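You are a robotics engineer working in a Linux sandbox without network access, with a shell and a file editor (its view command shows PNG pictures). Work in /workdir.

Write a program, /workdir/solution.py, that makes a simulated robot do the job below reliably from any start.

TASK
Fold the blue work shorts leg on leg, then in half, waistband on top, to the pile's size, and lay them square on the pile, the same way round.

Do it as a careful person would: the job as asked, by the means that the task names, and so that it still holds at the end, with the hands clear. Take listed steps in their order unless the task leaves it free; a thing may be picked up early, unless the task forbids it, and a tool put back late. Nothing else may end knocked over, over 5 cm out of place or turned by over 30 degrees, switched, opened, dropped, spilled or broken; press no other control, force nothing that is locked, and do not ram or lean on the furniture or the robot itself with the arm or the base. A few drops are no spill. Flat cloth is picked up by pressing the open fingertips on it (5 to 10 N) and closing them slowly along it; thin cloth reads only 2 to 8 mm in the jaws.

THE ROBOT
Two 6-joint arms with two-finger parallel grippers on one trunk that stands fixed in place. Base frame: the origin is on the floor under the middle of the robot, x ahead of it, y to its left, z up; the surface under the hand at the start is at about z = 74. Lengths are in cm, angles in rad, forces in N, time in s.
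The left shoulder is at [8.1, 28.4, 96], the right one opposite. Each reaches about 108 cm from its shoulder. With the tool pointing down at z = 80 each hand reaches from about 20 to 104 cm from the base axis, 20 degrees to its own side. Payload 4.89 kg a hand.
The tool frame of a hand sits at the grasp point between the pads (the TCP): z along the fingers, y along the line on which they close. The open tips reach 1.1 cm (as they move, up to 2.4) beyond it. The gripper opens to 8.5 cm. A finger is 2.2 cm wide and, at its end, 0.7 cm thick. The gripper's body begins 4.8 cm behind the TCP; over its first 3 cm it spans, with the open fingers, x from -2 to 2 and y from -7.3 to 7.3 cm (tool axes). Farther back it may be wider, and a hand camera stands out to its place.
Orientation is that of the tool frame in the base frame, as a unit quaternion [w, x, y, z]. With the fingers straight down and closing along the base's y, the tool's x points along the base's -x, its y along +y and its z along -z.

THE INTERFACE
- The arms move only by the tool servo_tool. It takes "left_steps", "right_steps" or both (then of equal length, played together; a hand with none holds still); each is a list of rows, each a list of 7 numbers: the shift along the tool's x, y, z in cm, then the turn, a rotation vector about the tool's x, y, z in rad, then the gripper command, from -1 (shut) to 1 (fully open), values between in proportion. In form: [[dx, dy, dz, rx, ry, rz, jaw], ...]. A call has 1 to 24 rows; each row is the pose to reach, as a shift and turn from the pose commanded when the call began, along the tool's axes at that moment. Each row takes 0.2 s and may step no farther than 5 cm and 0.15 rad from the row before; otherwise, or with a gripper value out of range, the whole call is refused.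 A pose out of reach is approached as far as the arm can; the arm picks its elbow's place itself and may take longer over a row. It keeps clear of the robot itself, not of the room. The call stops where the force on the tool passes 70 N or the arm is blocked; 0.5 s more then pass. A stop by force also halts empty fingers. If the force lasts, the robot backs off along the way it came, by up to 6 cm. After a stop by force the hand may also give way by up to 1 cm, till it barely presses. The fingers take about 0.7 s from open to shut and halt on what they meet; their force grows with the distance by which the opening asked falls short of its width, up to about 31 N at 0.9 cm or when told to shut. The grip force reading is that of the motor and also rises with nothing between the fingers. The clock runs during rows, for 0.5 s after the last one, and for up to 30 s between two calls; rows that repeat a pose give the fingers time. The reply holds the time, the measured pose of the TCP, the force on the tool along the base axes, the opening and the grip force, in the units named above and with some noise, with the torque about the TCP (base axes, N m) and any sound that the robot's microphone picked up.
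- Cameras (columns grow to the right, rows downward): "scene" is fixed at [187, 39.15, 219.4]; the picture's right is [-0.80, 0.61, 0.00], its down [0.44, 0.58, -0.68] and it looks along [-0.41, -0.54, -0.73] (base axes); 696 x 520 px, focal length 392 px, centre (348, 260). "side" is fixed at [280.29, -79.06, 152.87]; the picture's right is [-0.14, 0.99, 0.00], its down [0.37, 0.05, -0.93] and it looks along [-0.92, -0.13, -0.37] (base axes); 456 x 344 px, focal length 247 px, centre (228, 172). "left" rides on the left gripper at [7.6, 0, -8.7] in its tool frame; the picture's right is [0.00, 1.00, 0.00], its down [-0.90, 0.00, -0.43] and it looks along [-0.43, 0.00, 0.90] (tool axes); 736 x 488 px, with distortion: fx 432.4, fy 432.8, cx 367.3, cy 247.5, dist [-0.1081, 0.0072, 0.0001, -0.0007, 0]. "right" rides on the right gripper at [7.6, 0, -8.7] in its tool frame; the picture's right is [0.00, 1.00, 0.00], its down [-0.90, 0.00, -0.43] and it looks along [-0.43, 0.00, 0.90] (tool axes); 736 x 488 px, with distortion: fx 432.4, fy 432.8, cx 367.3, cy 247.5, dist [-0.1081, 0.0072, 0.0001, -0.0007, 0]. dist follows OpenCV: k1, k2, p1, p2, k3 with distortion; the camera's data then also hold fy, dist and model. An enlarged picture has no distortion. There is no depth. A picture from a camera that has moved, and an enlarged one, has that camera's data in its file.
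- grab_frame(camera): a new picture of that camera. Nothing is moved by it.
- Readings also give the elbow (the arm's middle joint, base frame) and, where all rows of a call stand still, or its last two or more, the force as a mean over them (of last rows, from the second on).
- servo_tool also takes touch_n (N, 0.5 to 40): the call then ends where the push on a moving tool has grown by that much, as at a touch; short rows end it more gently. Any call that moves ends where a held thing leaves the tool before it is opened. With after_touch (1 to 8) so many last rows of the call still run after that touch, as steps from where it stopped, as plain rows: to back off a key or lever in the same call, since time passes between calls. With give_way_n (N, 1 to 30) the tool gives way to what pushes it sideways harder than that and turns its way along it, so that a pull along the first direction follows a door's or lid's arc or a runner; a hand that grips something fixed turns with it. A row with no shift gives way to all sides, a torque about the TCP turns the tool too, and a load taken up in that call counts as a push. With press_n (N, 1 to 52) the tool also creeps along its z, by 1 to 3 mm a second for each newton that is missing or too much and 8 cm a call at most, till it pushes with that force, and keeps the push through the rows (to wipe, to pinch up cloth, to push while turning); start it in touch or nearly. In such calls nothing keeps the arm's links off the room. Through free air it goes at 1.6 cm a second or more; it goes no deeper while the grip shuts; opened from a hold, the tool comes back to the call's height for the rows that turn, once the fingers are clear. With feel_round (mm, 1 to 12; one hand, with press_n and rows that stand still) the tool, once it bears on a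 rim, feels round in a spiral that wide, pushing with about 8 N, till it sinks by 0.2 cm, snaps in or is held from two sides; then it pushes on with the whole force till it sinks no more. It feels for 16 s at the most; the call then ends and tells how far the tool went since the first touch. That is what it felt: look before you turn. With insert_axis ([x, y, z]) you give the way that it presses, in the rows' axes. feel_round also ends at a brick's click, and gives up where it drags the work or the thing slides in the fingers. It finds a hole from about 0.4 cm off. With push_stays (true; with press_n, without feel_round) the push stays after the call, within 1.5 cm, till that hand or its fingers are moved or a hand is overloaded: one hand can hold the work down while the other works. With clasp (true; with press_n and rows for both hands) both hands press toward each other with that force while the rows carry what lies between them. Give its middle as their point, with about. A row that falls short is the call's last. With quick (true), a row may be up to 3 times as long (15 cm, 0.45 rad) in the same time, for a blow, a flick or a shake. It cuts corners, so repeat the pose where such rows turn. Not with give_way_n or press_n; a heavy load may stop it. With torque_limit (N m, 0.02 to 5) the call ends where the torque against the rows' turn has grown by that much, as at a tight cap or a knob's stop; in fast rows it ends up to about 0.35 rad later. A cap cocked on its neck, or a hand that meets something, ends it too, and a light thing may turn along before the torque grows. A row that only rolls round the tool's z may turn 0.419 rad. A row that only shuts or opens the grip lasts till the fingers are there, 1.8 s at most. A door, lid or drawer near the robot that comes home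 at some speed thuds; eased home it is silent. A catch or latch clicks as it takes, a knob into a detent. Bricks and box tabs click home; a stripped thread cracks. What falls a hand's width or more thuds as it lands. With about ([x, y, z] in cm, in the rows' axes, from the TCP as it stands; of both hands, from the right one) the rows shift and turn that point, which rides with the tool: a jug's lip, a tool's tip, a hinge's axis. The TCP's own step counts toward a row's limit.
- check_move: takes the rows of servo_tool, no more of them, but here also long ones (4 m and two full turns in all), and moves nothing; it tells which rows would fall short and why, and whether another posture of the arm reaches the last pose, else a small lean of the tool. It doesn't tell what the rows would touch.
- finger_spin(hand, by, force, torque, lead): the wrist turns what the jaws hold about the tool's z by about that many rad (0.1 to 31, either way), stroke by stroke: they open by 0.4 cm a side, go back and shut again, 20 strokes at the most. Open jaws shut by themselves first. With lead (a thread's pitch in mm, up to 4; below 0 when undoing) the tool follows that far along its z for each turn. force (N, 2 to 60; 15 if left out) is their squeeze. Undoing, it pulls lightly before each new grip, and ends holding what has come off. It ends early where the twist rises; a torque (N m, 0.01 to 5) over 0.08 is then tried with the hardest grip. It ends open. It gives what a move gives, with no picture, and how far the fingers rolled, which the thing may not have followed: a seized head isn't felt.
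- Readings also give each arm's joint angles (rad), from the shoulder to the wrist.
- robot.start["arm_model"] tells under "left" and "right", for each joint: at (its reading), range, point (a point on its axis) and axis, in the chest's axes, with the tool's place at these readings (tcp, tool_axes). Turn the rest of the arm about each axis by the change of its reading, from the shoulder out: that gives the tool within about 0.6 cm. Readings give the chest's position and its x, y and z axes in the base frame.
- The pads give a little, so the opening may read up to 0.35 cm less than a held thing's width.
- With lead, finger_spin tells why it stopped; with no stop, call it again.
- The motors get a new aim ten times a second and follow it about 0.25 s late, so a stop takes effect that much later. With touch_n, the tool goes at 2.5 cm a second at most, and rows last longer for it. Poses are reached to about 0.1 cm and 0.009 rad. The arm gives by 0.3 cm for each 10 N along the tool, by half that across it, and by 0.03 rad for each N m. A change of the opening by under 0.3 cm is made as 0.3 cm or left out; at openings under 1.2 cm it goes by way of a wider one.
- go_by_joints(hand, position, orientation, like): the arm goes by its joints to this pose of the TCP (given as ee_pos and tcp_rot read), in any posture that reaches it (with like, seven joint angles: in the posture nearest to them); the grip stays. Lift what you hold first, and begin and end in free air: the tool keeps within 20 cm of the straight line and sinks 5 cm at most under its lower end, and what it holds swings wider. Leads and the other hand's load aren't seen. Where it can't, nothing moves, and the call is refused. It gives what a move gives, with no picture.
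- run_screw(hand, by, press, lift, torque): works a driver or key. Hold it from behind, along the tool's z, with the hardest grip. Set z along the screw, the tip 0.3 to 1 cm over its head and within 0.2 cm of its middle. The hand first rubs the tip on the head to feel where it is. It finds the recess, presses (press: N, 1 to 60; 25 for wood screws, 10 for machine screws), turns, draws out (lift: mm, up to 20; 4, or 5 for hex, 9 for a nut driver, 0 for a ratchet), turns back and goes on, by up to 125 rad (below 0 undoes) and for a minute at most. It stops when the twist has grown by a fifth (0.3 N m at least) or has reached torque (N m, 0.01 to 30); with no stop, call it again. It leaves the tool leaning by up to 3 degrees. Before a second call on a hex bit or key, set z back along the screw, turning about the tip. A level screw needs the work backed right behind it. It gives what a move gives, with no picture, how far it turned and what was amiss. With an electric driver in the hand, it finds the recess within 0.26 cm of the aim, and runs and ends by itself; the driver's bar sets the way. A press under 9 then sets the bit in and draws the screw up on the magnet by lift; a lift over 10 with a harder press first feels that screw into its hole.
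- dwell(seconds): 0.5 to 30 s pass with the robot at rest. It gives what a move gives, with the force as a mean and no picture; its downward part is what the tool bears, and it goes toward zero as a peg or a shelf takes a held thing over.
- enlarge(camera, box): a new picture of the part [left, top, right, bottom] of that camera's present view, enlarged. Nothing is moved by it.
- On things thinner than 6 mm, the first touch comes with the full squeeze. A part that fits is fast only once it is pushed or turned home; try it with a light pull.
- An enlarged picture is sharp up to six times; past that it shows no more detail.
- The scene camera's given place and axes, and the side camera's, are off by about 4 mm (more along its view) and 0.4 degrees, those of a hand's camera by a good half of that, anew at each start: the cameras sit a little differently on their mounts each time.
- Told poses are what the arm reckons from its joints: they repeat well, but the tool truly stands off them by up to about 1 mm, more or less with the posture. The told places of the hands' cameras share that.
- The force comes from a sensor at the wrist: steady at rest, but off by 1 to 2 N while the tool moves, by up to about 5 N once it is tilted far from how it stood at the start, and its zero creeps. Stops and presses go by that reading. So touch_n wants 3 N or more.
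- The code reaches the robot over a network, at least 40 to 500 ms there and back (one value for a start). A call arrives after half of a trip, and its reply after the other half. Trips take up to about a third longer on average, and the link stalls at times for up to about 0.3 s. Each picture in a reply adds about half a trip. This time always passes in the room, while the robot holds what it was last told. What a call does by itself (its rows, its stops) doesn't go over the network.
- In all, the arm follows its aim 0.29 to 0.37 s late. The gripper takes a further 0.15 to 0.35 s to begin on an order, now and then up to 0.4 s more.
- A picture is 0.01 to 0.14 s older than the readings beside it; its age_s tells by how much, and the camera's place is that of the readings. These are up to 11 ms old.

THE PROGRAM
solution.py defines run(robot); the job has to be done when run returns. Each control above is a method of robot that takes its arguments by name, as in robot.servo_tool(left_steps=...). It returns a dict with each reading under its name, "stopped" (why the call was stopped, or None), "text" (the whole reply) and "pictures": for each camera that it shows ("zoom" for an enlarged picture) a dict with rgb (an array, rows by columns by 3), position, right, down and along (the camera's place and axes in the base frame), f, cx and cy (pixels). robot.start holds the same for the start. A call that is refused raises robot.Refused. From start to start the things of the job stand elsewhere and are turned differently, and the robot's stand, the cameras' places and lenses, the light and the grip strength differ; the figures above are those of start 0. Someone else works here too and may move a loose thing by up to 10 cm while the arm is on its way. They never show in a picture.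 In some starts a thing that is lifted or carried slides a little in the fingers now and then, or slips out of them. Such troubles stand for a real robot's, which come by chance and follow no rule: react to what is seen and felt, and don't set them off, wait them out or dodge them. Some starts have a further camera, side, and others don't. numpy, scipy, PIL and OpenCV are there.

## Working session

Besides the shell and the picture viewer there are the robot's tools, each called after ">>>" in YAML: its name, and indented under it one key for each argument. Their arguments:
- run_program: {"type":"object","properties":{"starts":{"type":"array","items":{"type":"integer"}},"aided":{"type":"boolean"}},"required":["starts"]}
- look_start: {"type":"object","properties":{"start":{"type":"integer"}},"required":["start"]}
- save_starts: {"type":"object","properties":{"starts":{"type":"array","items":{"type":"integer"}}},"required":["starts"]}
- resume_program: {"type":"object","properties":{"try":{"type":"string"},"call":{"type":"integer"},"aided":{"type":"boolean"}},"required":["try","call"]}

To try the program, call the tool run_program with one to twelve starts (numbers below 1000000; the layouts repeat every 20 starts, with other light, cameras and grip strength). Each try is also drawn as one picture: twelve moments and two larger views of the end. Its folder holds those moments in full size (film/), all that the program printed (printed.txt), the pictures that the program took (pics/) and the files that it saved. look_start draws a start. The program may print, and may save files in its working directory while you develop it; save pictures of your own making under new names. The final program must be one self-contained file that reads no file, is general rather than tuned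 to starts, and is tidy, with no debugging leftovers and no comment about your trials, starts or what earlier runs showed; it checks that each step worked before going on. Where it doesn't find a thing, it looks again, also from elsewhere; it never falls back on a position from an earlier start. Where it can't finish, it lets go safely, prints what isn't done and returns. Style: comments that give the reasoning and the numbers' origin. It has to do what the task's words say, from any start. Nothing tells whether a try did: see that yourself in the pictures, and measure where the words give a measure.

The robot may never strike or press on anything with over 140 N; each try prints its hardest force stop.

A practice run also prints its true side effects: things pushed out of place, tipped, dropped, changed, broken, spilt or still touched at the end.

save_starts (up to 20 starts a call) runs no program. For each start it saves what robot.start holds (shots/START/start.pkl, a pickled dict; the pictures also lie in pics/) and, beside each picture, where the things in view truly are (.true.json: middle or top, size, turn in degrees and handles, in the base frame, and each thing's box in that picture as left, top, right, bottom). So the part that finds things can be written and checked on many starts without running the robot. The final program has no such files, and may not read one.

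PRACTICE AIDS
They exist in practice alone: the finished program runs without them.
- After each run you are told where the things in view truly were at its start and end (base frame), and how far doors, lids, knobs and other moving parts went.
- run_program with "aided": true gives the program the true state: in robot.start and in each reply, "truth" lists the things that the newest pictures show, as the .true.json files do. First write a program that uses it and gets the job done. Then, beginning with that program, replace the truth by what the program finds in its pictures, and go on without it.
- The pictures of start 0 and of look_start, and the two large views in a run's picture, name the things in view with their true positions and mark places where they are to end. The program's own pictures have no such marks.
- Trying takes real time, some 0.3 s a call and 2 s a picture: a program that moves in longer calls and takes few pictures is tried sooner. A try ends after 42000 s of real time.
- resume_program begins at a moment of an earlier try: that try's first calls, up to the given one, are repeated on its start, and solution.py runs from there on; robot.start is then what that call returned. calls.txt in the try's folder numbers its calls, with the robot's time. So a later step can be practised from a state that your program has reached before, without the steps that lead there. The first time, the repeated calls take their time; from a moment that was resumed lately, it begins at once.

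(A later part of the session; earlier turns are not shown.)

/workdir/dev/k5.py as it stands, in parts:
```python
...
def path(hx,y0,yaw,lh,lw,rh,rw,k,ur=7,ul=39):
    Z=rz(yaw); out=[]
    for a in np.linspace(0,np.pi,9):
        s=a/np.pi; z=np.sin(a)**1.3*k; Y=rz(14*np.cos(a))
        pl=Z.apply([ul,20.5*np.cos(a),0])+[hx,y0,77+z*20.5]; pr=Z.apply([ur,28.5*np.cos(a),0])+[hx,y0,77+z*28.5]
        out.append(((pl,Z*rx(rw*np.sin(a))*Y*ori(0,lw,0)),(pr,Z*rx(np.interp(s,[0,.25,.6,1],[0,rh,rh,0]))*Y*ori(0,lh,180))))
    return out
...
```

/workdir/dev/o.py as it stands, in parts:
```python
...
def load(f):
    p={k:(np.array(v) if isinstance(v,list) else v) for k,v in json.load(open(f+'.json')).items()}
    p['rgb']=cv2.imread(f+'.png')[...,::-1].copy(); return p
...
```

```bash
cd /workdir; cat dev/kin.py; cat dev/mont.py; cat dev/o.py; cat dev/sheet.py; cat solution.py | tail -60; ls -la --time-style=full-iso runs/007_start*/ | head -60
```

```text
import numpy as np, pickle, sys
sys.path.insert(0,'/workdir/dev')
from lib import *
M=pickle.load(open('/workdir/shots/0/start.pkl','rb'))['arm_model']
J=[0,1,3,4,5,6]
def rv(a,t):
    K=np.array([[0,-a[2],a[1]],[a[2],0,-a[0]],[-a[1],a[0],0]]); return np.eye(3)+np.sin(t)*K+(1-np.cos(t))*K@K
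def fk(h,q):
    m=M[h]; R=np.eye(3); t=np.array([0,0,96.]); pts=[];ax=[]
    for k,i in enumerate(J):
        a=np.array(m['axis'][i]); a/=np.linalg.norm(a); c=np.array(m['point'][i])
        pts.append(R@c+t); ax.append(R@a)
        Ri=rv(a,q[k]-m['at'][i]); t=t+R@(c-Ri@c); R=R@Ri
    return R@np.array(m['tcp'])+t, R@np.array(m['tool_axes']).T, np.array(pts), np.array(ax)
def q0(h): return np.array([M[h]['at'][i] for i in J])
def ik(h,p,R,q=None,it=40):
    q=q0(h) if q is None else q.copy(); Rm=R.as_matrix(); rg=np.array([M[h]['range'][i] for i in J])
    for _ in range(it):
        P,Rc,pts,ax=fk(h,q); e=np.r_[p-P,30*Rot.from_matrix(Rm@Rc.T).as_rotvec()]
        if np.linalg.norm(e)<.02: break
        Jm=np.vstack([np.cross(ax,P-pts).T,30*ax.T]); d=Jm.T@np.linalg.solve(Jm@Jm.T+2*np.eye(6),e)
        q=np.clip(q+d*min(1,.3/np.abs(d).max()),rg[:,0],rg[:,1])
    return q,np.linalg.norm(e)
def caps(h,q):
    P,R,p,a=fk(h,q); off=p[1]-p[0]; n=off/np.linalg.norm(off); z=R[:,2]
    w3=P-24.2*z
    return {'base':(p[0]-[0,0,16],p[0]+[0,0,2],6.5),'sh':(p[0],p[1],6.5),'up':(p[1],p[2]+13.1*n,5.5),'el':(p[2]+13.1*n,p[2],6.),'fore':(p[2],p[3],4.3),
      'w1':(p[3]-1*n,p[4],4.3),'w2':(p[4]-.15*(w3-p[4]),w3,4.3),'tool':(w3-2*z,P-9*z,4.5),'grip':(P-7*z-4*R[:,1],P-7*z+4*R[:,1],3),'cam':(P+R@[7.6,0,-9.5],P+R@[5,0,-10.5],2.5)}
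T=np.linspace(0,1,12)[:,None]
def dist(a,b):
    A=a[0]+(a[1]-a[0])*T; d=b[1]-b[0]; t=np.clip((A-b[0])@d/(d@d),0,1)[:,None]
    return np.linalg.norm(A-b[0]-t*d,axis=1).min()-a[2]-b[2]
def clear(ql,qr):
    L,R=caps('left',ql),caps('right',qr)
    c=[(dist(a,b),'L'+i+'-R'+j) for i,a in L.items() for j,b in R.items()]
    for s,C in (('L',L),('R',R)):
        c+=[(dist(C[i],C[j]),s+i+'-'+j) for i in('w2','tool','grip','cam') for j in('base','sh','up')]
        c+=[(dist(C[i],C['fore'])+2,s+i+'-fore') for i in('tool','grip','cam')]
    return min(c)
def trace(pairs,verbose=True):
    ql,qr=None,None; out=[]
    for (pl,Rl),(pr,Rr) in pairs:
        ql,el=ik('left',np.array(pl,float),Rl,ql); qr,er=ik('right',np.array(pr,float),Rr,qr); c=clear(ql,qr)
        out.append((el,er,c,ql,qr))
        if verbose: print(np.round(pl,0),np.round(pr,0),f'err {el:.1f} {er:.1f} clr {c[0]:.1f} {c[1]}',np.round(ql,1),np.round(qr,1))
    return out
if __name__=='__main__':
    for hx,y0 in ((25,0),(22,6),(30,16),(38,4)):
      for lean,end in ((0,0),(0,35),(20,35),(-20,35)):
        pairs=[]
        for a in np.linspace(0,np.pi,9):
            rx=Rot.from_euler('x',end*a/np.pi,degrees=True)
            pairs.append((([hx+3,y0+27*np.cos(a),77+.7*27*np.sin(a)],rx*ori(0,lean,180)),([hx+46,y0+15*np.cos(a),77+.7*15*np.sin(a)],rx*ori())))
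        o=trace(pairs,False)
        print(hx,y0,lean,end,'err',[round(float(max(x[0],x[1])),1) for x in o],'clr',[round(float(x[2][0])) for x in o],min(x[2] for x in o)[1])
import pickle,cv2,numpy as np,sys
def ortho(p,x0=0,x1=130,y0=-90,y1=80,z=74,s=3):
    xs=np.arange(x1,x0,-1/s); ys=np.arange(y1,y0,-1/s)
    Y,X=np.meshgrid(ys,xs)
    P=np.stack([X,Y,np.full_like(X,z)],-1)-p['position']
    d=P@p['along']; u=P@p['right']/d; v=P@p['down']/d
    if 'dist' in p:
        k=p['dist']; r2=u*u+v*v; g=1+k[0]*r2+k[1]*r2*r2; bad=(r2>1.6)|(d<1)
        u,v=u*g,v*g; u[bad]=9
    return cv2.remap(p['rgb'],(u*p['f']+p['cx']).astype('f4'),(v*p.get('fy',p['f'])+p['cy']).astype('f4'),cv2.INTER_CUBIC)
if __name__=='__main__':
  for k in range(2):
    ims=[]
    for s in range(k*10,k*10+10):
        d=pickle.load(open(f'shots/{s}/start.pkl','rb'))
        im=ortho(d['pictures']['scene'])[...,::-1].copy()
        cv2.putText(im,str(s),(5,25),0,0.9,(0,0,255),2); ims.append(im)
    ims+= [ims[0]*0]*2
    cv2.imwrite(f'dev/m{k}.png',np.vstack([np.hstack(ims[i:i+4]) for i in range(0,12,4)]))
import json,cv2,numpy as np,sys
from mont import ortho
def load(f):
    p={k:(np.array(v) if isinstance(v,list) else v) for k,v in json.load(open(f+'.json')).items()}
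    p['rgb']=cv2.imread(f+'.png')[...,::-1].copy(); return p
def grid(im,x1,y1,s,step=5):
    im=im[...,::-1].copy(); H,W=im.shape[:2]
    for x in range(int(x1//step*step),int(x1-H/s),-step):
        r=int(round((x1-x)*s)); im[r:r+1,::3]=(0,255,255); cv2.putText(im,str(x),(0,r),0,.4,(0,0,255),1)
    for y in range(int(y1//step*step),int(y1-W/s),-step):
        c=int(round((y1-y)*s)); im[::3,c:c+1]=(0,255,255); cv2.putText(im,str(y),(c,10),0,.4,(0,0,255),1)
    return im
if __name__=='__main__':
    x0,x1,y0,y1,s=map(float,sys.argv[1:6]); ims=[]
    for a in sys.argv[6:]:
        f,z=a.split(':'); ims.append(grid(ortho(load(f),x0,x1,y0,y1,float(z),s),x1,y1,s))
    cv2.imwrite('/workdir/dev/a.png',np.hstack(ims))
import sys,cv2,numpy as np,glob,os
# usage: sheet.py rundir cols width names...
d,cols,w=sys.argv[1],int(sys.argv[2]),int(sys.argv[3])
fs=[]
for n in sys.argv[4:] or ['*']:
    fs+=[f for f in sorted(glob.glob(f'{d}/pics/{n}*.png')) if n!='*' or '/000_' not in f] or sorted(glob.glob(f'{d}/{n}*.png'))
h=int(w*2/3); ims=[]
for f in fs:
    im=cv2.imread(f); k=min(w/im.shape[1],h/im.shape[0]); im=cv2.resize(im,None,fx=k,fy=k,interpolation=cv2.INTER_AREA)
    c=np.zeros((h,w,3),'u1'); c[:im.shape[0],:im.shape[1]]=im[:h,:w]
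    cv2.putText(c,os.path.basename(f)[:-4],(4,18),0,0.6,(0,0,255),2); ims.append(c)
ims+=[ims[0]*0]*(-len(ims)%cols)
cv2.imwrite('/workdir/dev/a.png',np.vstack([np.hstack(ims[i:i+cols]) for i in range(0,len(ims),cols)]))
        return rep['text']
    def pic(s, cam):
        rep = s.r.grab_frame(camera=cam); return rep['pictures'][cam]
    def zoom(s, P, half=40, cam='scene'):
        c = s.cams[cam]; d = np.array(P, float) - c['position']; z = d @ c['along']
        u = d @ c['right'] / z * c['f'] + c['cx']; v = d @ c['down'] / z * c['f'] + c['cy']; r = half / z * c['f']
        H, W = c['rgb'].shape[:2]
        return s.r.enlarge(camera=cam, box=[int(max(0, u - r)), int(max(0, v - r * .75)), int(min(W, u + r)), int(min(H, v + r * .75))])['pictures']['zoom']
def ry(d): return Rot.from_euler('y',d,degrees=True)
def rx(d): return Rot.from_euler('x',d,degrees=True)
def rz(d): return Rot.from_euler('z',d,degrees=True)
def tip(w): return float(np.interp(w,[0,2,4,6,8.5],[2.4,2.37,2.2,1.85,1.1]))
def truth(b,tag='',cam='scene'):
    rep=b.r.grab_frame(camera=cam); t=rep['truth']; t=t['things'] if isinstance(t,dict) else t
    for o in t:
        if 'blue work' in o['name']:
            print('TRUTH',tag,{k:v for k,v in o.items() if k not in('box','name','corners')},flush=True); return o
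H=('left','right')
def thing(b,name):
    t=b.r.start['truth']; t=t['things'] if isinstance(t,dict) else t
    return [o for o in t if name in o['name']][0]
def phase1(b):
    o=thing(b,'blue work'); c=np.array(o['own_corners']); m=(c[0]+c[1])/2; n=np.array(o['neck'])
    F=rz(np.degrees(np.arctan2(n[1]-m[1],n[0]-m[0]))); O=np.array([m[0],m[1],74.])
    W=3.4; j=jaw_for(W)
    edge={'left':np.array([39,22.7,0]),'right':np.array([3.5,31.15,0])}
    yaw={'left':16,'right':8}
    nrm={h:rz(yaw[h]).apply([0,1,0]) for h in H}; R0={h:F*rz(yaw[h])*ori() for h in H}
    p={h:O+F.apply(edge[h]+nrm[h]*(.3-W/2))+[0,0,tip(W)+.4] for h in H}
    b.go('pre', left=[(p['left']+[0,0,14],R0['left'],j),(p['left']+[0,0,4],),(p['left']+[0,0,.3],)], right=[(p['right']+[0,-25,10],R0['right'],j),(p['right']+[0,-6,4],),(p['right']+[0,0,.3],)])
    b.play({h:[b.cur(h)]*5 for h in H},'press',press_n=7)
    ws=np.linspace(W,.4,8)[1:]; N={h:F.apply(nrm[h]) for h in H}
    b.play({h:[(b.p[h]-N[h]*(W-w)/2,b.R[h],jaw_for(w) if w>1.2 else -1) for w in ws]+[(b.p[h]-N[h]*(W-.4)/2,b.R[h],-1)]*2 for h in H},'pinch',press_n=7)
    P={'left':[],'right':[]}
    for h in H:
        q=F.inv().apply(b.p[h]-O); d=q[1]
        for a in np.linspace(0,np.pi,25)[1:]:
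            s=a/np.pi; roll=np.interp(s,[0,.25,.7,1],[0,35,35,10]) if h=='right' else np.interp(s,[0,.4,.7,1],[0,20,20,10])
            P[h].append((O+F.apply([q[0],d*np.cos(a)+.4*s,q[2]+.65*d*abs(np.sin(a))**1.3+1.9*s]),F*rx(roll)*rz(yaw[h]*np.cos(a))*ori(),-1))
    b.play(P,'flip'); b.pic('left'); b.pic('right'); truth(b,'flipped')
    j=jaw_for(2.5); N={h:F.apply(rz(-yaw[h]).apply([0,-1,0])) for h in H}
    b.play({h:[(b.p[h],b.R[h],j)]+[(b.p[h]+N[h]*k+[0,0,z],b.R[h],j) for k,z in((1,0),(2,.1),(3,.3),(4,.8),(4.5,2),(4.5,4))] for h in P},'release')
    b.go('look', left=(O+[25,15,25],ori(90,20,-90),1), right=(O+[17,-25,38],ori(0,15,180),1))
    b.pic('right'); b.zoom(O+[24,-12,2],40); truth(b,'end1')
    return O,F
def run(robot):
    b = Bot(robot); b.cams = robot.start['pictures']; b.say=lambda *a:None
    o=thing(b,'blue work'); c=np.array(o['own_corners']); m=(c[0]+c[1])/2; n=np.array(o['neck'])
    F=rz(np.degrees(np.arctan2(n[1]-m[1],n[0]-m[0]))); O=np.array([m[0],m[1],74.])
    out=[]
    def shot(tag,cam):
        rep=robot.grab_frame(camera=cam); out.append((tag,cam,rep['pictures'][cam],{k:v for k,v in b.last.items() if k not in('pictures','truth')},rep['truth']))
    b.go('look', left=(O+[19,17,40],ori(0,15,180),1), right=(O+[19,-17,40],ori(0,15,180),1))
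    shot('look','left'); shot('look','right')
    b.go('pile', right=([42,-52,114],ori(0,18,180),1)); shot('pile','right')
    edge={'left':np.array([39,22.7,0]),'right':np.array([3.5,31.15,0])}; yaw={'left':16,'right':8}; j=jaw_for(3.4)
    R0={h:F*rz(yaw[h])*ori() for h in H}; p={h:O+F.apply(edge[h])+[0,-1.4,7] for h in H}
    b.go('pre', left=[(p['left']+[0,0,20],R0['left'],j),(p['left']+[0,0,4],),(p['left'],)], right=[(p['right']+[4,-35,12],R0['right'],j),(p['right']+[0,-8,0],),(p['right'],)])
    shot('hover','left'); shot('hover','right'); shot('hover','scene')
    pickle.dump((out,{k:v for k,v in robot.start.items()}),open('survey.pkl','wb'))
runs/007_start20/:
total 11132
drwxr-xr-x  4 agent agent     4096 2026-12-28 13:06:39.589259207 +0000 .
drwxr-xr-x 19 agent agent     4096 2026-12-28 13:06:18.141260170 +0000 ..
-rw-r--r--  1 agent agent      175 1970-01-01 00:00:00.000000000 +0000 calls.txt
drwxr-xr-x  2 agent agent     4096 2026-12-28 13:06:39.557259209 +0000 film
-rw-r--r--  1 agent agent  1159785 1970-01-01 00:00:00.000000000 +0000 film.png
drwxr-xr-x  2 agent agent     4096 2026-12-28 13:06:26.106800924 +0000 pics
-rw-r--r--  1 agent agent        0 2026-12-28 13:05:42.908562418 +0000 printed.txt
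-rw-r--r--  1 agent agent     7945 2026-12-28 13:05:42.229220847 +0000 solution.py
-rw-r--r--  1 agent agent 10205494 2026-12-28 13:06:26.209259808 +0000 survey.pkl

runs/007_start23/:
total 11152
drwxr-xr-x  4 agent agent     4096 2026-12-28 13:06:37.173259316 +0000 .
drwxr-xr-x 19 agent agent     4096 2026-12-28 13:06:18.141260170 +0000 ..
-rw-r--r--  1 agent agent      175 1970-01-01 00:00:00.000000000 +0000 calls.txt
drwxr-xr-x  2 agent agent     4096 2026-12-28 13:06:37.141259317 +0000 film
-rw-r--r--  1 agent agent  1182539 1970-01-01 00:00:00.000000000 +0000 film.png
drwxr-xr-x  2 agent agent     4096 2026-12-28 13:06:24.274035901 +0000 pics
-rw-r--r--  1 agent agent        0 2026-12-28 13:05:42.349261778 +0000 printed.txt
-rw-r--r--  1 agent agent     7945 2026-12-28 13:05:41.617585665 +0000 solution.py
-rw-r--r--  1 agent agent 10204446 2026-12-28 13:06:24.385259890 +0000 survey.pkl

runs/007_start25/:
total 11116
drwxr-xr-x  4 agent agent     4096 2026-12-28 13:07:08.849257893 +0000 .
drwxr-xr-x 19 agent agent     4096 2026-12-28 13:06:18.141260170 +0000 ..
-rw-r--r--  1 agent agent      175 1970-01-01 00:00:00.000000000 +0000 calls.txt
drwxr-xr-x  2 agent agent     4096 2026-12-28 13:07:08.833257894 +0000 film
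-rw-r--r--  1 agent agent  1143996 1970-01-01 00:00:00.000000000 +0000 film.png
drwxr-xr-x  2 agent agent     4096 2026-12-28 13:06:56.780916983 +0000 pics
-rw-r--r--  1 agent agent        0 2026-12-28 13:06:17.241260211 +0000 printed.txt
-rw-r--r--  1 agent agent     7945 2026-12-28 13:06:16.634718380 +0000 solution.py
-rw-r--r--  1 agent agent 10205073 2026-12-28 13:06:56.829258433 +0000 survey.pkl

runs/007_start26/:
total 11212
drwxr-xr-x  4 agent agent     4096 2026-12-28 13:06:38.949259236 +0000 .
drwxr-xr-x 19 agent agent     4096 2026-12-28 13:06:18.141260170 +0000 ..
-rw-r--r--  1 agent agent      175 1970-01-01 00:00:00.000000000 +0000 calls.txt
drwxr-xr-x  2 agent agent     4096 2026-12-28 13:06:38.933259237 +0000 film
-rw-r--r--  1 agent agent  1241239 1970-01-01 00:00:00.000000000 +0000 film.png
drwxr-xr-x  2 agent agent     4096 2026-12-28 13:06:25.980402255 +0000 pics
-rw-r--r--  1 agent agent        0 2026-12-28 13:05:43.613261721 +0000 printed.txt
-rw-r--r--  1 agent agent     7945 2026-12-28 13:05:43.028671867 +0000 solution.py
-rw-r--r--  1 agent agent 10204345 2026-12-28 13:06:26.009259817 +0000 survey.pkl

runs/007_start29/:
total 11088
drwxr-xr-x  4 agent agent     4096 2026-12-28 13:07:05.825258029 +0000 .
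drwxr-xr-x 19 agent agent     4096 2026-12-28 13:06:18.141260170 +0000 ..
-rw-r--r--  1 agent agent      175 1970-01-01 00:00:00.000000000 +0000 calls.txt
drwxr-xr-x  2 agent agent     4096 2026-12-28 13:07:05.809258030 +0000 film
-rw-r--r--  1 agent agent  1116353 1970-01-01 00:00:00.000000000 +0000 film.png
drwxr-xr-x  2 agent agent     4096 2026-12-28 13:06:55.159566032 +0000 pics
-rw-r--r--  1 agent agent        0 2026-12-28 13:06:18.765260142 +0000 printed.txt
-rw-r--r--  1 agent agent     7945 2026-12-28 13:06:18.152332428 +0000 solution.py
-rw-r--r--  1 agent agent 10205582 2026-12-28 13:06:55.217258505 +0000 survey.pkl
```

```bash
cd /workdir; for d in runs/007_*; do echo $d $(stat -c %y $d/solution.py | cut -c12-19); done; cat > dev/sv.py <<'E'
import pickle,cv2,numpy as np,sys,glob
sys.path.insert(0,'dev')
idx=int(sys.argv[1]); ims=[]
for d in sorted(glob.glob('runs/007_start*')):
    out,st=pickle.load(open(d+'/survey.pkl','rb'))
    im=cv2.resize(out[idx][2]['rgb'][...,::-1],(480,320),interpolation=cv2.INTER_AREA)
    cv2.putText(im,d[-2:],(5,25),0,0.9,(0,0,255),2); ims.append(im)
cv2.imwrite('dev/a.png' if len(sys.argv)<3 else sys.argv[2],np.vstack([np.hstack(ims[i:i+4]) for i in range(0,12,4)]))
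E
python3 dev/sv.py 0 dev/a.png; python3 dev/sv.py 2 dev/b.png; python3 - <<'E'
import pickle
out,st=pickle.load(open('/workdir/runs/007_start20/survey.pkl','rb'))
print([(o[0],o[1]) for o in out]); print({k:v for k,v in out[0][2].items() if k!='rgb'}); print(out[2][4]); print(st.keys())
E
```

```text
runs/007_start20 13:05:42
runs/007_start23 13:05:41
runs/007_start25 13:06:16
runs/007_start26 13:05:43
runs/007_start29 13:06:18
runs/007_start30 13:05:42
runs/007_start32 13:06:15
runs/007_start34 13:05:42
runs/007_start35 13:05:42
runs/007_start36 13:06:13
runs/007_start37 13:06:17
runs/007_start38 13:06:17
[('look', 'left'), ('look', 'right'), ('pile', 'right'), ('hover', 'left'), ('hover', 'right'), ('hover', 'scene')]
{'position': array([ 44.19,  33.11, 124.3 ]), 'right': array([-5.0e-04,  1.0e+00, -2.5e-03]), 'down': array([0.9827, 0.001 , 0.1853]), 'along': array([ 0.1853, -0.0023, -0.9827]), 'f': 432.4, 'cx': 367.3, 'cy': 247.5, 'fy': 432.8, 'dist': array([-1.081e-01,  7.200e-03,  1.000e-04, -7.000e-04,  0.000e+00]), 'model': 'radial', 'age_s': 0.042}
[{'name': 'blue work shorts', 'centre': [54.1, 15.9, 74.3], 'corners': [[30.5, 47.8, 74.6], [30.1, -15.6, 74.6], [78.1, -4.1, 74.7], [78.3, 35.2, 75.1]], 'top_z': 75.8, 'own_corners': [[30.5, 47.8, 74.6], [30.1, -15.6, 74.6], [78.1, -4.1, 74.7], [78.3, 35.2, 75.1]], 'lies_open': 1.0, 'neck': [78.3, 15.8, 74.2]}, {'name': 'folded beige shorts', 'centre': [46.8, -44.9, 76.4], 'size': [31.7, 27.8, 1.6], 'yaw': -91.0, 'tilt': 0, 'foot_top_z': [75.6, 77.2]}, {'name': 'folded black shorts', 'centre': [45.9, -44.9, 74.8], 'size': [31.7, 27.8, 1.6], 'yaw': -94.0, 'tilt': 0, 'foot_top_z': [73.7, 75.8]}]
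dict_keys(['stopped', 'text', 'time', 'left_ee_pos', 'left_tcp_rot', 'left_wrist_force', 'left_torque', 'left_gripper_width', 'left_finger_force', 'left_joint angles', 'left_elbow', 'right_ee_pos', 'right_tcp_rot', 'right_wrist_force', 'right_torque', 'right_gripper_width', 'right_finger_force', 'right_joint angles', 'right_elbow', 'chest position', 'chest axes', 'truth', 'pictures', 'arm_model'])
```

View /workdir/dev/a.png

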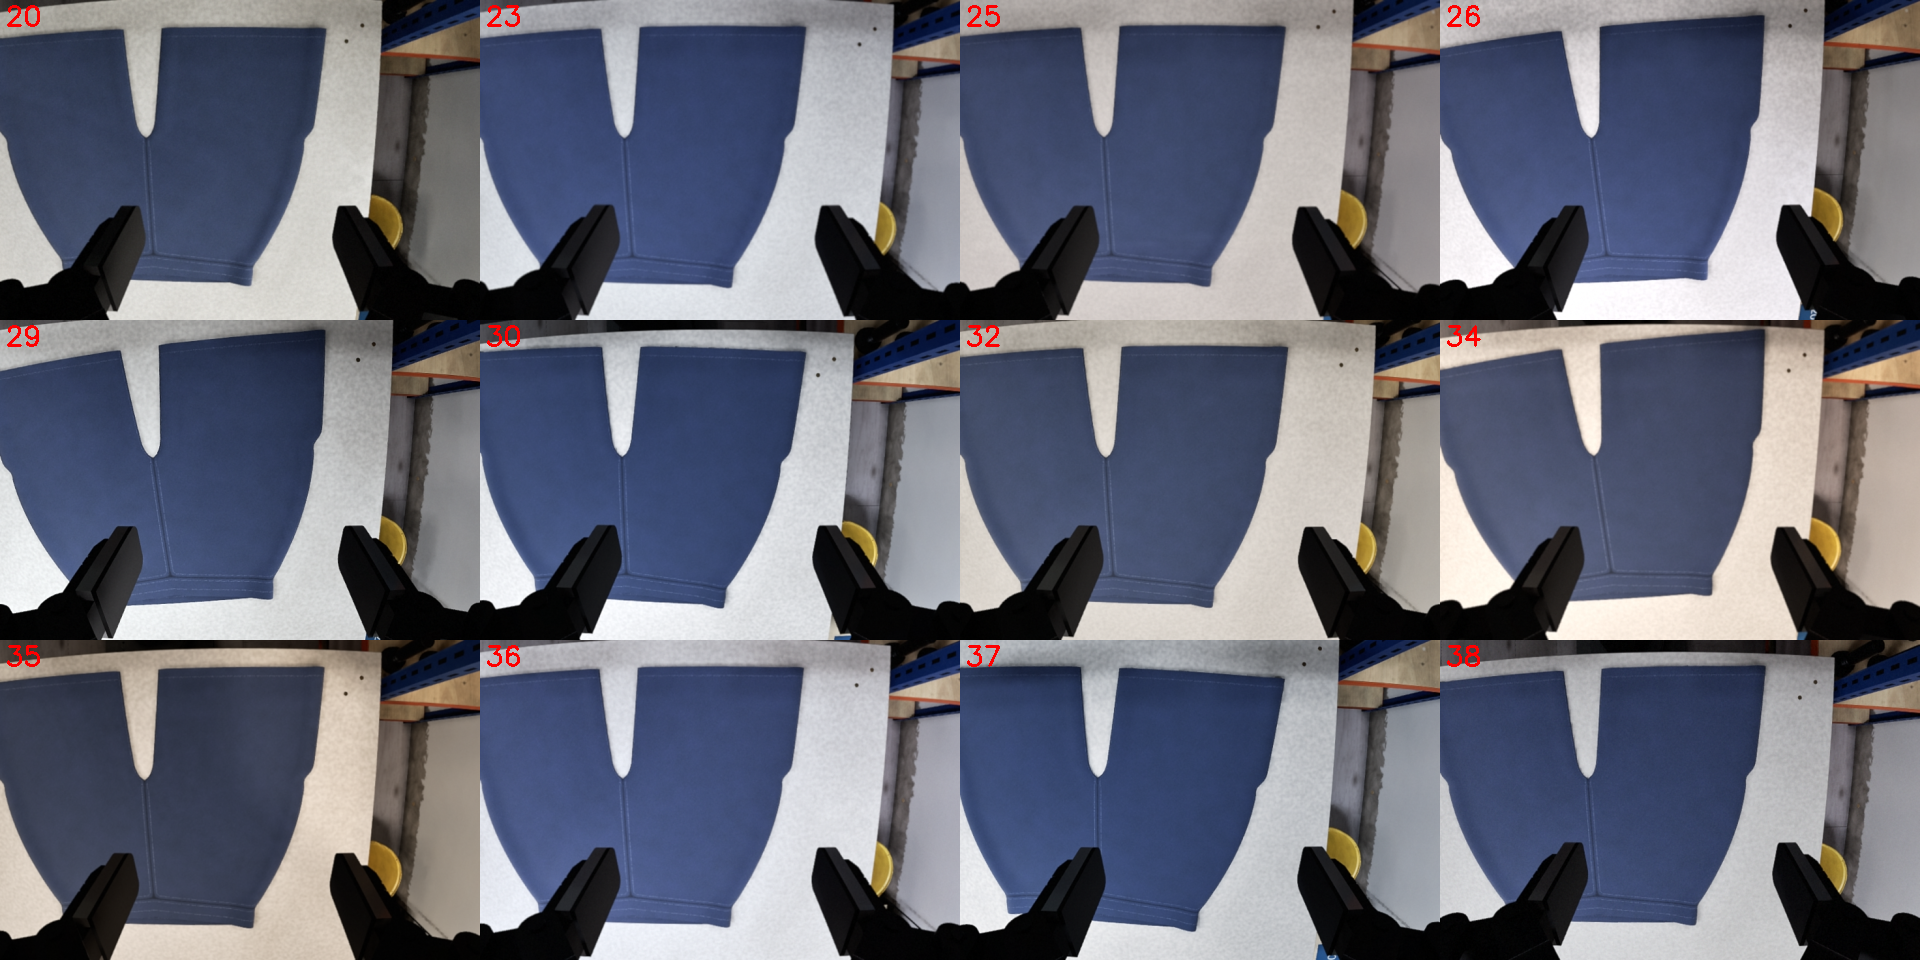

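View /workdir/dev/b.png

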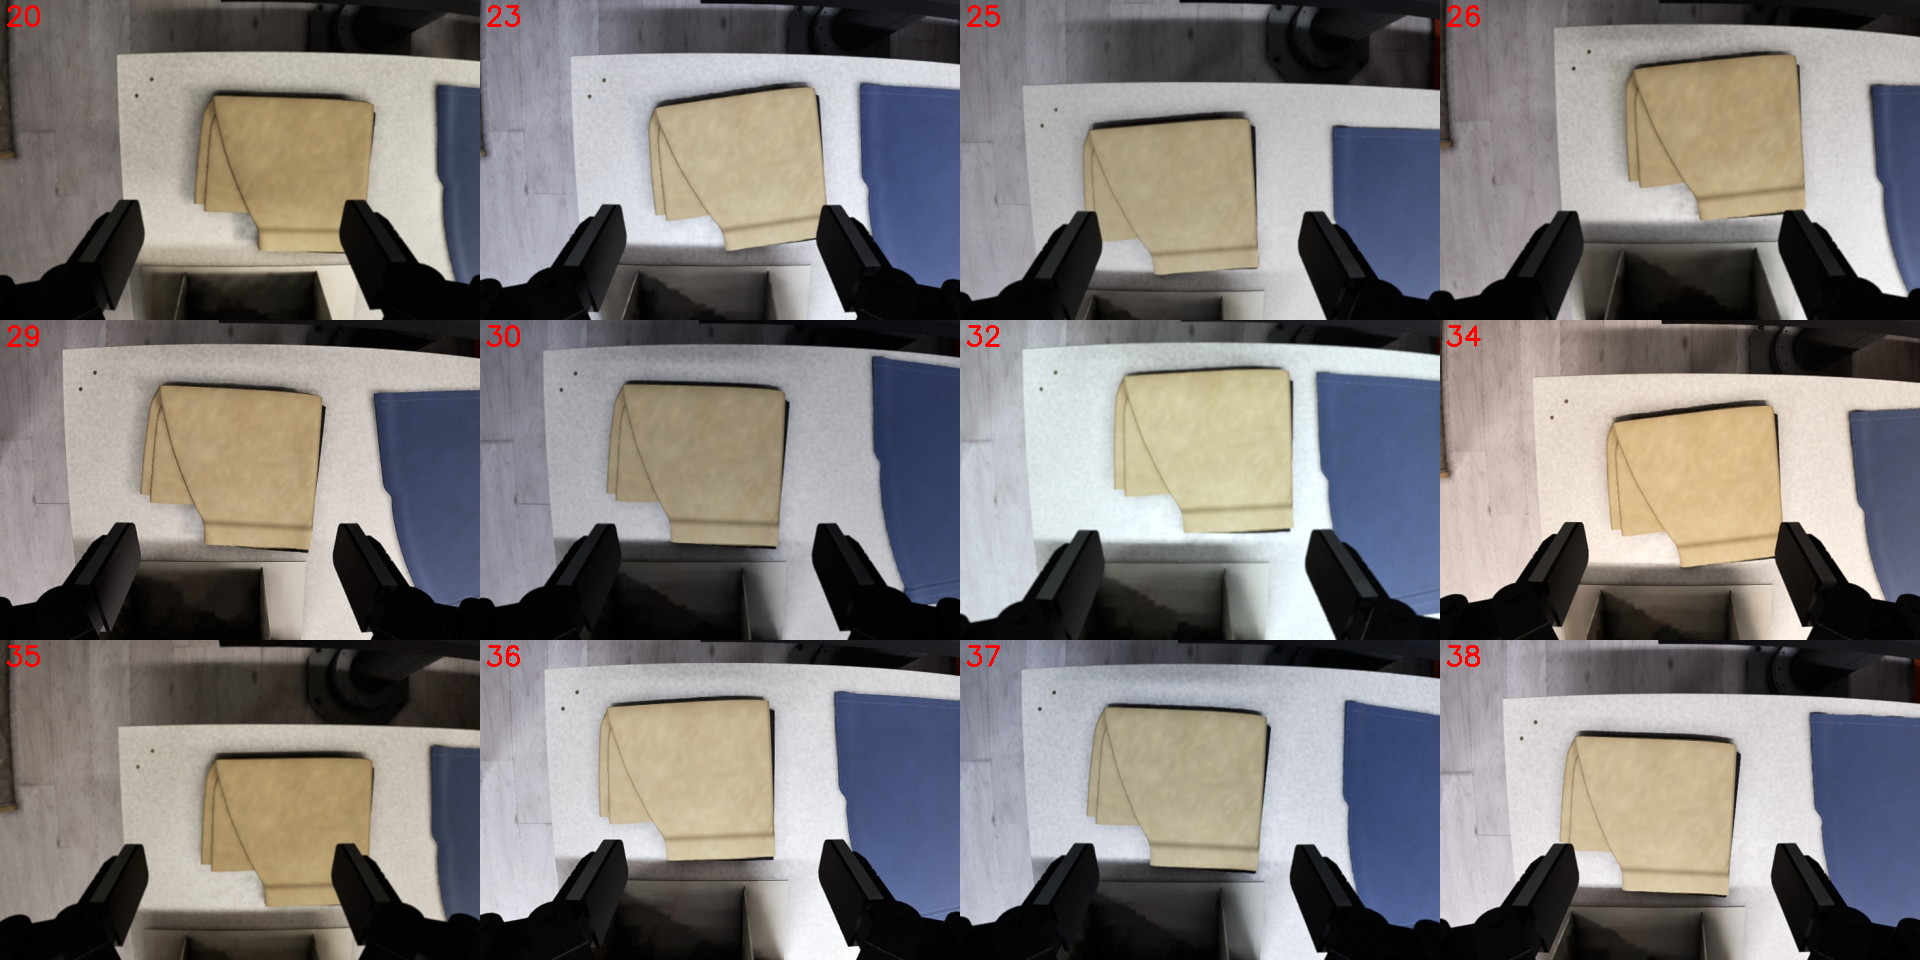

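```bash
cd /workdir; python3 dev/sv.py 3 dev/a.png; python3 dev/sv.py 4 dev/b.png; python3 - <<'E'
import cv2,numpy as np
a=cv2.imread('/workdir/dev/a.png'); b=cv2.imread('/workdir/dev/b.png')
cv2.imwrite('/workdir/dev/a.png',np.vstack([a[:320],b[:320]]))
E
python3 dev/sheet.py runs/006_start7 5 380; cp dev/a.png dev/b.png;  python3 dev/sv.py 3 dev/c.png; python3 dev/sv.py 4 dev/d.png; python3 - <<'E'
import cv2,numpy as np
a=cv2.imread('/workdir/dev/c.png'); b=cv2.imread('/workdir/dev/d.png')
cv2.imwrite('/workdir/dev/a.png',np.vstack([a[:320],b[:320]]))
E
cat runs/006_start7/printed.txt
```

```text
[pre] t=4.2 wall=1880 stop=None | l p=[69.4, 26.38, 76.98] F=[-0.1, 0.3, 0.3] w=3.41 g=0.0 | r p=[33.63, 34.78, 76.99] F=[0.0, -0.4, -0.1] w=3.35 g=0.0
[press] t=5.9 wall=1927 stop=None | l p=[69.43, 26.34, 76.51] F=[-1.8, 0.0, 7.2] w=3.45 g=0.5 | r p=[33.66, 34.79, 76.54] F=[0.6, 0.6, 6.6] w=3.41 g=0.6
[pinch] t=8.4 wall=1987 stop=None | l p=[69.78, 25.01, 76.68] F=[-2.3, 2.9, 7.6] w=0.75 g=22.8 | r p=[33.94, 33.44, 76.68] F=[0.6, 1.8, 7.3] w=0.75 g=7.5
[flip] t=13.9 wall=2102 stop=None | l p=[69.77, -14.76, 78.27] F=[-2.5, 0.3, 0.0] w=0.52 g=16.3 | r p=[33.96, -23.19, 78.26] F=[2.9, 1.9, -0.8] w=0.64 g=5.0
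TRUTH flipped {'centre': [54.1, -8.7, 74.7], 'top_z': 78.1, 'own_corners': [[31.5, -20.6, 76.1], [30.1, -26.8, 74.3], [78.0, -14.8, 74.4], [77.6, -13.5, 75.7]], 'lies_open': 0.51, 'neck': [78.0, 4.8, 74.9]}
[release] t=16.7 wall=2164 stop=None | l p=[68.58, -19.09, 82.26] F=[0.2, 0.3, -0.4] w=2.52 g=0.0 | r p=[33.25, -27.67, 82.15] F=[-0.6, 0.5, -1.4] w=2.56 g=0.1
[look] t=20.2 wall=2175 stop=None | l p=[54.99, 19.99, 98.98] F=[-0.7, -0.4, -0.5] w=8.52 g=0.0 | r p=[46.99, -20.01, 111.95] F=[0.7, -0.2, -0.5] w=8.52 g=0.0
TRUTH end1 {'centre': [54.2, -8.8, 74.6], 'top_z': 76.6, 'own_corners': [[30.9, -25.3, 76.3], [30.1, -26.8, 74.3], [78.0, -14.8, 74.4], [77.6, -13.5, 75.7]], 'lies_open': 0.51, 'neck': [78.0, 4.8, 74.9]}
[pre2] t=24.2 wall=2200 stop=None | l p=[50.24, 1.21, 77.28] F=[-1.5, -1.4, 0.0] w=6.04 g=0.1 | r p=[50.35, -20.32, 77.37] F=[-1.1, 0.4, -4.0] w=6.04 g=0.0
[-0.6427876096865393, 0.0, 0.7660444431189781]
[press2] t=26.1 wall=2254 stop=None | l p=[50.26, 1.25, 76.54] F=[-2.6, -1.1, 8.1] w=6.08 g=0.8 | r p=[50.34, -20.36, 76.52] F=[-2.0, 1.8, 9.4] w=6.12 g=1.8
[pinch2] t=30.5 wall=2360 stop=None | l p=[50.28, 1.57, 77.01] F=[-1.7, -1.7, 8.1] w=1.2 g=21.2 | r p=[50.38, -20.63, 76.98] F=[-1.9, 3.7, 7.8] w=1.0 g=24.2
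TRUTH pinched2 {'centre': [53.7, -9.1, 74.6], 'top_z': 77.5, 'own_corners': [[33.9, -26.0, 76.2], [32.8, -27.3, 74.2], [75.5, -15.6, 74.4], [75.1, -14.3, 75.8]], 'lies_open': 0.46, 'neck': [75.8, 3.9, 75.5]}
[lift] t=33.8 wall=2437 stop=None | l p=[50.27, 1.51, 105.75] F=[-1.8, -1.2, -2.2] w=0.68 g=14.0 | r p=[50.31, -20.69, 105.68] F=[-1.5, 1.3, -5.7] w=0.96 g=22.7
TRUTH lifted {'centre': [51.0, -9.1, 92.9], 'top_z': 105.7, 'own_corners': [[46.3, -24.7, 86.8], [49.5, -26.7, 85.0], [51.3, -15.4, 77.3], [56.3, -13.7, 78.8]], 'lies_open': 0.09, 'neck': [56.5, 2.7, 78.5]}
[carry] t=38.3 wall=2553 stop=None | l p=[62.36, -33.18, 105.89] F=[-1.8, -1.3, -1.2] w=0.68 g=14.1 | r p=[62.13, -55.47, 105.86] F=[-1.1, 1.6, -5.0] w=0.96 g=22.5
TRUTH carried {'centre': [62.4, -43.9, 93.0], 'top_z': 105.9, 'own_corners': [[58.2, -60.0, 87.0], [61.6, -61.6, 85.2], [61.3, -50.2, 77.5], [66.3, -48.5, 78.5]], 'lies_open': 0.08, 'neck': [66.5, -32.1, 78.2]}
[lay1] t=41.9 wall=2683 stop=None | l p=[49.39, -33.02, 92.25] F=[-1.4, -1.8, -0.3] w=0.68 g=14.4 | r p=[49.12, -55.18, 92.2] F=[-1.5, 1.2, -4.4] w=0.96 g=22.5
TRUTH lay1 {'centre': [52.1, -43.7, 81.7], 'top_z': 92.2, 'own_corners': [[50.2, -60.2, 77.3], [54.9, -60.8, 75.4], [62.3, -50.3, 74.1], [64.8, -48.8, 74.9]], 'lies_open': 0.2, 'neck': [63.5, -31.0, 74.1]}
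[lay2] t=45.1 wall=2800 stop=None | l p=[35.86, -32.82, 80.83] F=[2.3, -1.7, 6.9] w=0.72 g=15.1 | r p=[35.38, -54.96, 80.63] F=[-1.9, 3.6, 2.8] w=0.96 g=22.6
TRUTH lay2 {'centre': [46.4, -43.6, 78.1], 'top_z': 81.0, 'own_corners': [[50.5, -60.6, 77.3], [54.0, -61.3, 76.9], [62.3, -50.1, 76.8], [61.9, -48.2, 79.8]], 'lies_open': 0.31, 'neck': [62.3, -30.5, 78.6]}
  off left [-0.18  0.09 -0.37] 0.004
[release2] t=49.5 wall=2934 stop=None | l p=[35.68, -32.73, 88.46] F=[-2.2, -1.4, -0.8] w=4.0 g=0.1 | r p=[35.41, -55.0, 88.57] F=[-2.1, 1.6, -3.2] w=4.04 g=0.0
TRUTH released2 {'centre': [46.5, -43.6, 78.2], 'top_z': 81.1, 'own_corners': [[50.5, -60.6, 77.3], [54.0, -61.3, 76.7], [62.3, -50.0, 76.6], [62.0, -48.3, 79.5]], 'lies_open': 0.32, 'neck': [62.4, -30.3, 78.1]}
[look2] t=53.5 wall=2945 stop=None | l p=[50.04, 4.97, 99.99] F=[0.0, -0.3, 0.0] w=8.52 g=0.0 | r p=[42.8, -45.73, 112.0] F=[1.0, -0.4, -1.1] w=8.52 g=0.1
TRUTH end2 {'centre': [46.5, -43.6, 78.2], 'top_z': 81.1, 'own_corners': [[50.5, -60.6, 77.3], [54.0, -61.3, 76.7], [62.3, -50.0, 76.6], [62.0, -48.3, 79.5]], 'lies_open': 0.32, 'neck': [62.4, -30.3, 78.1]}
```

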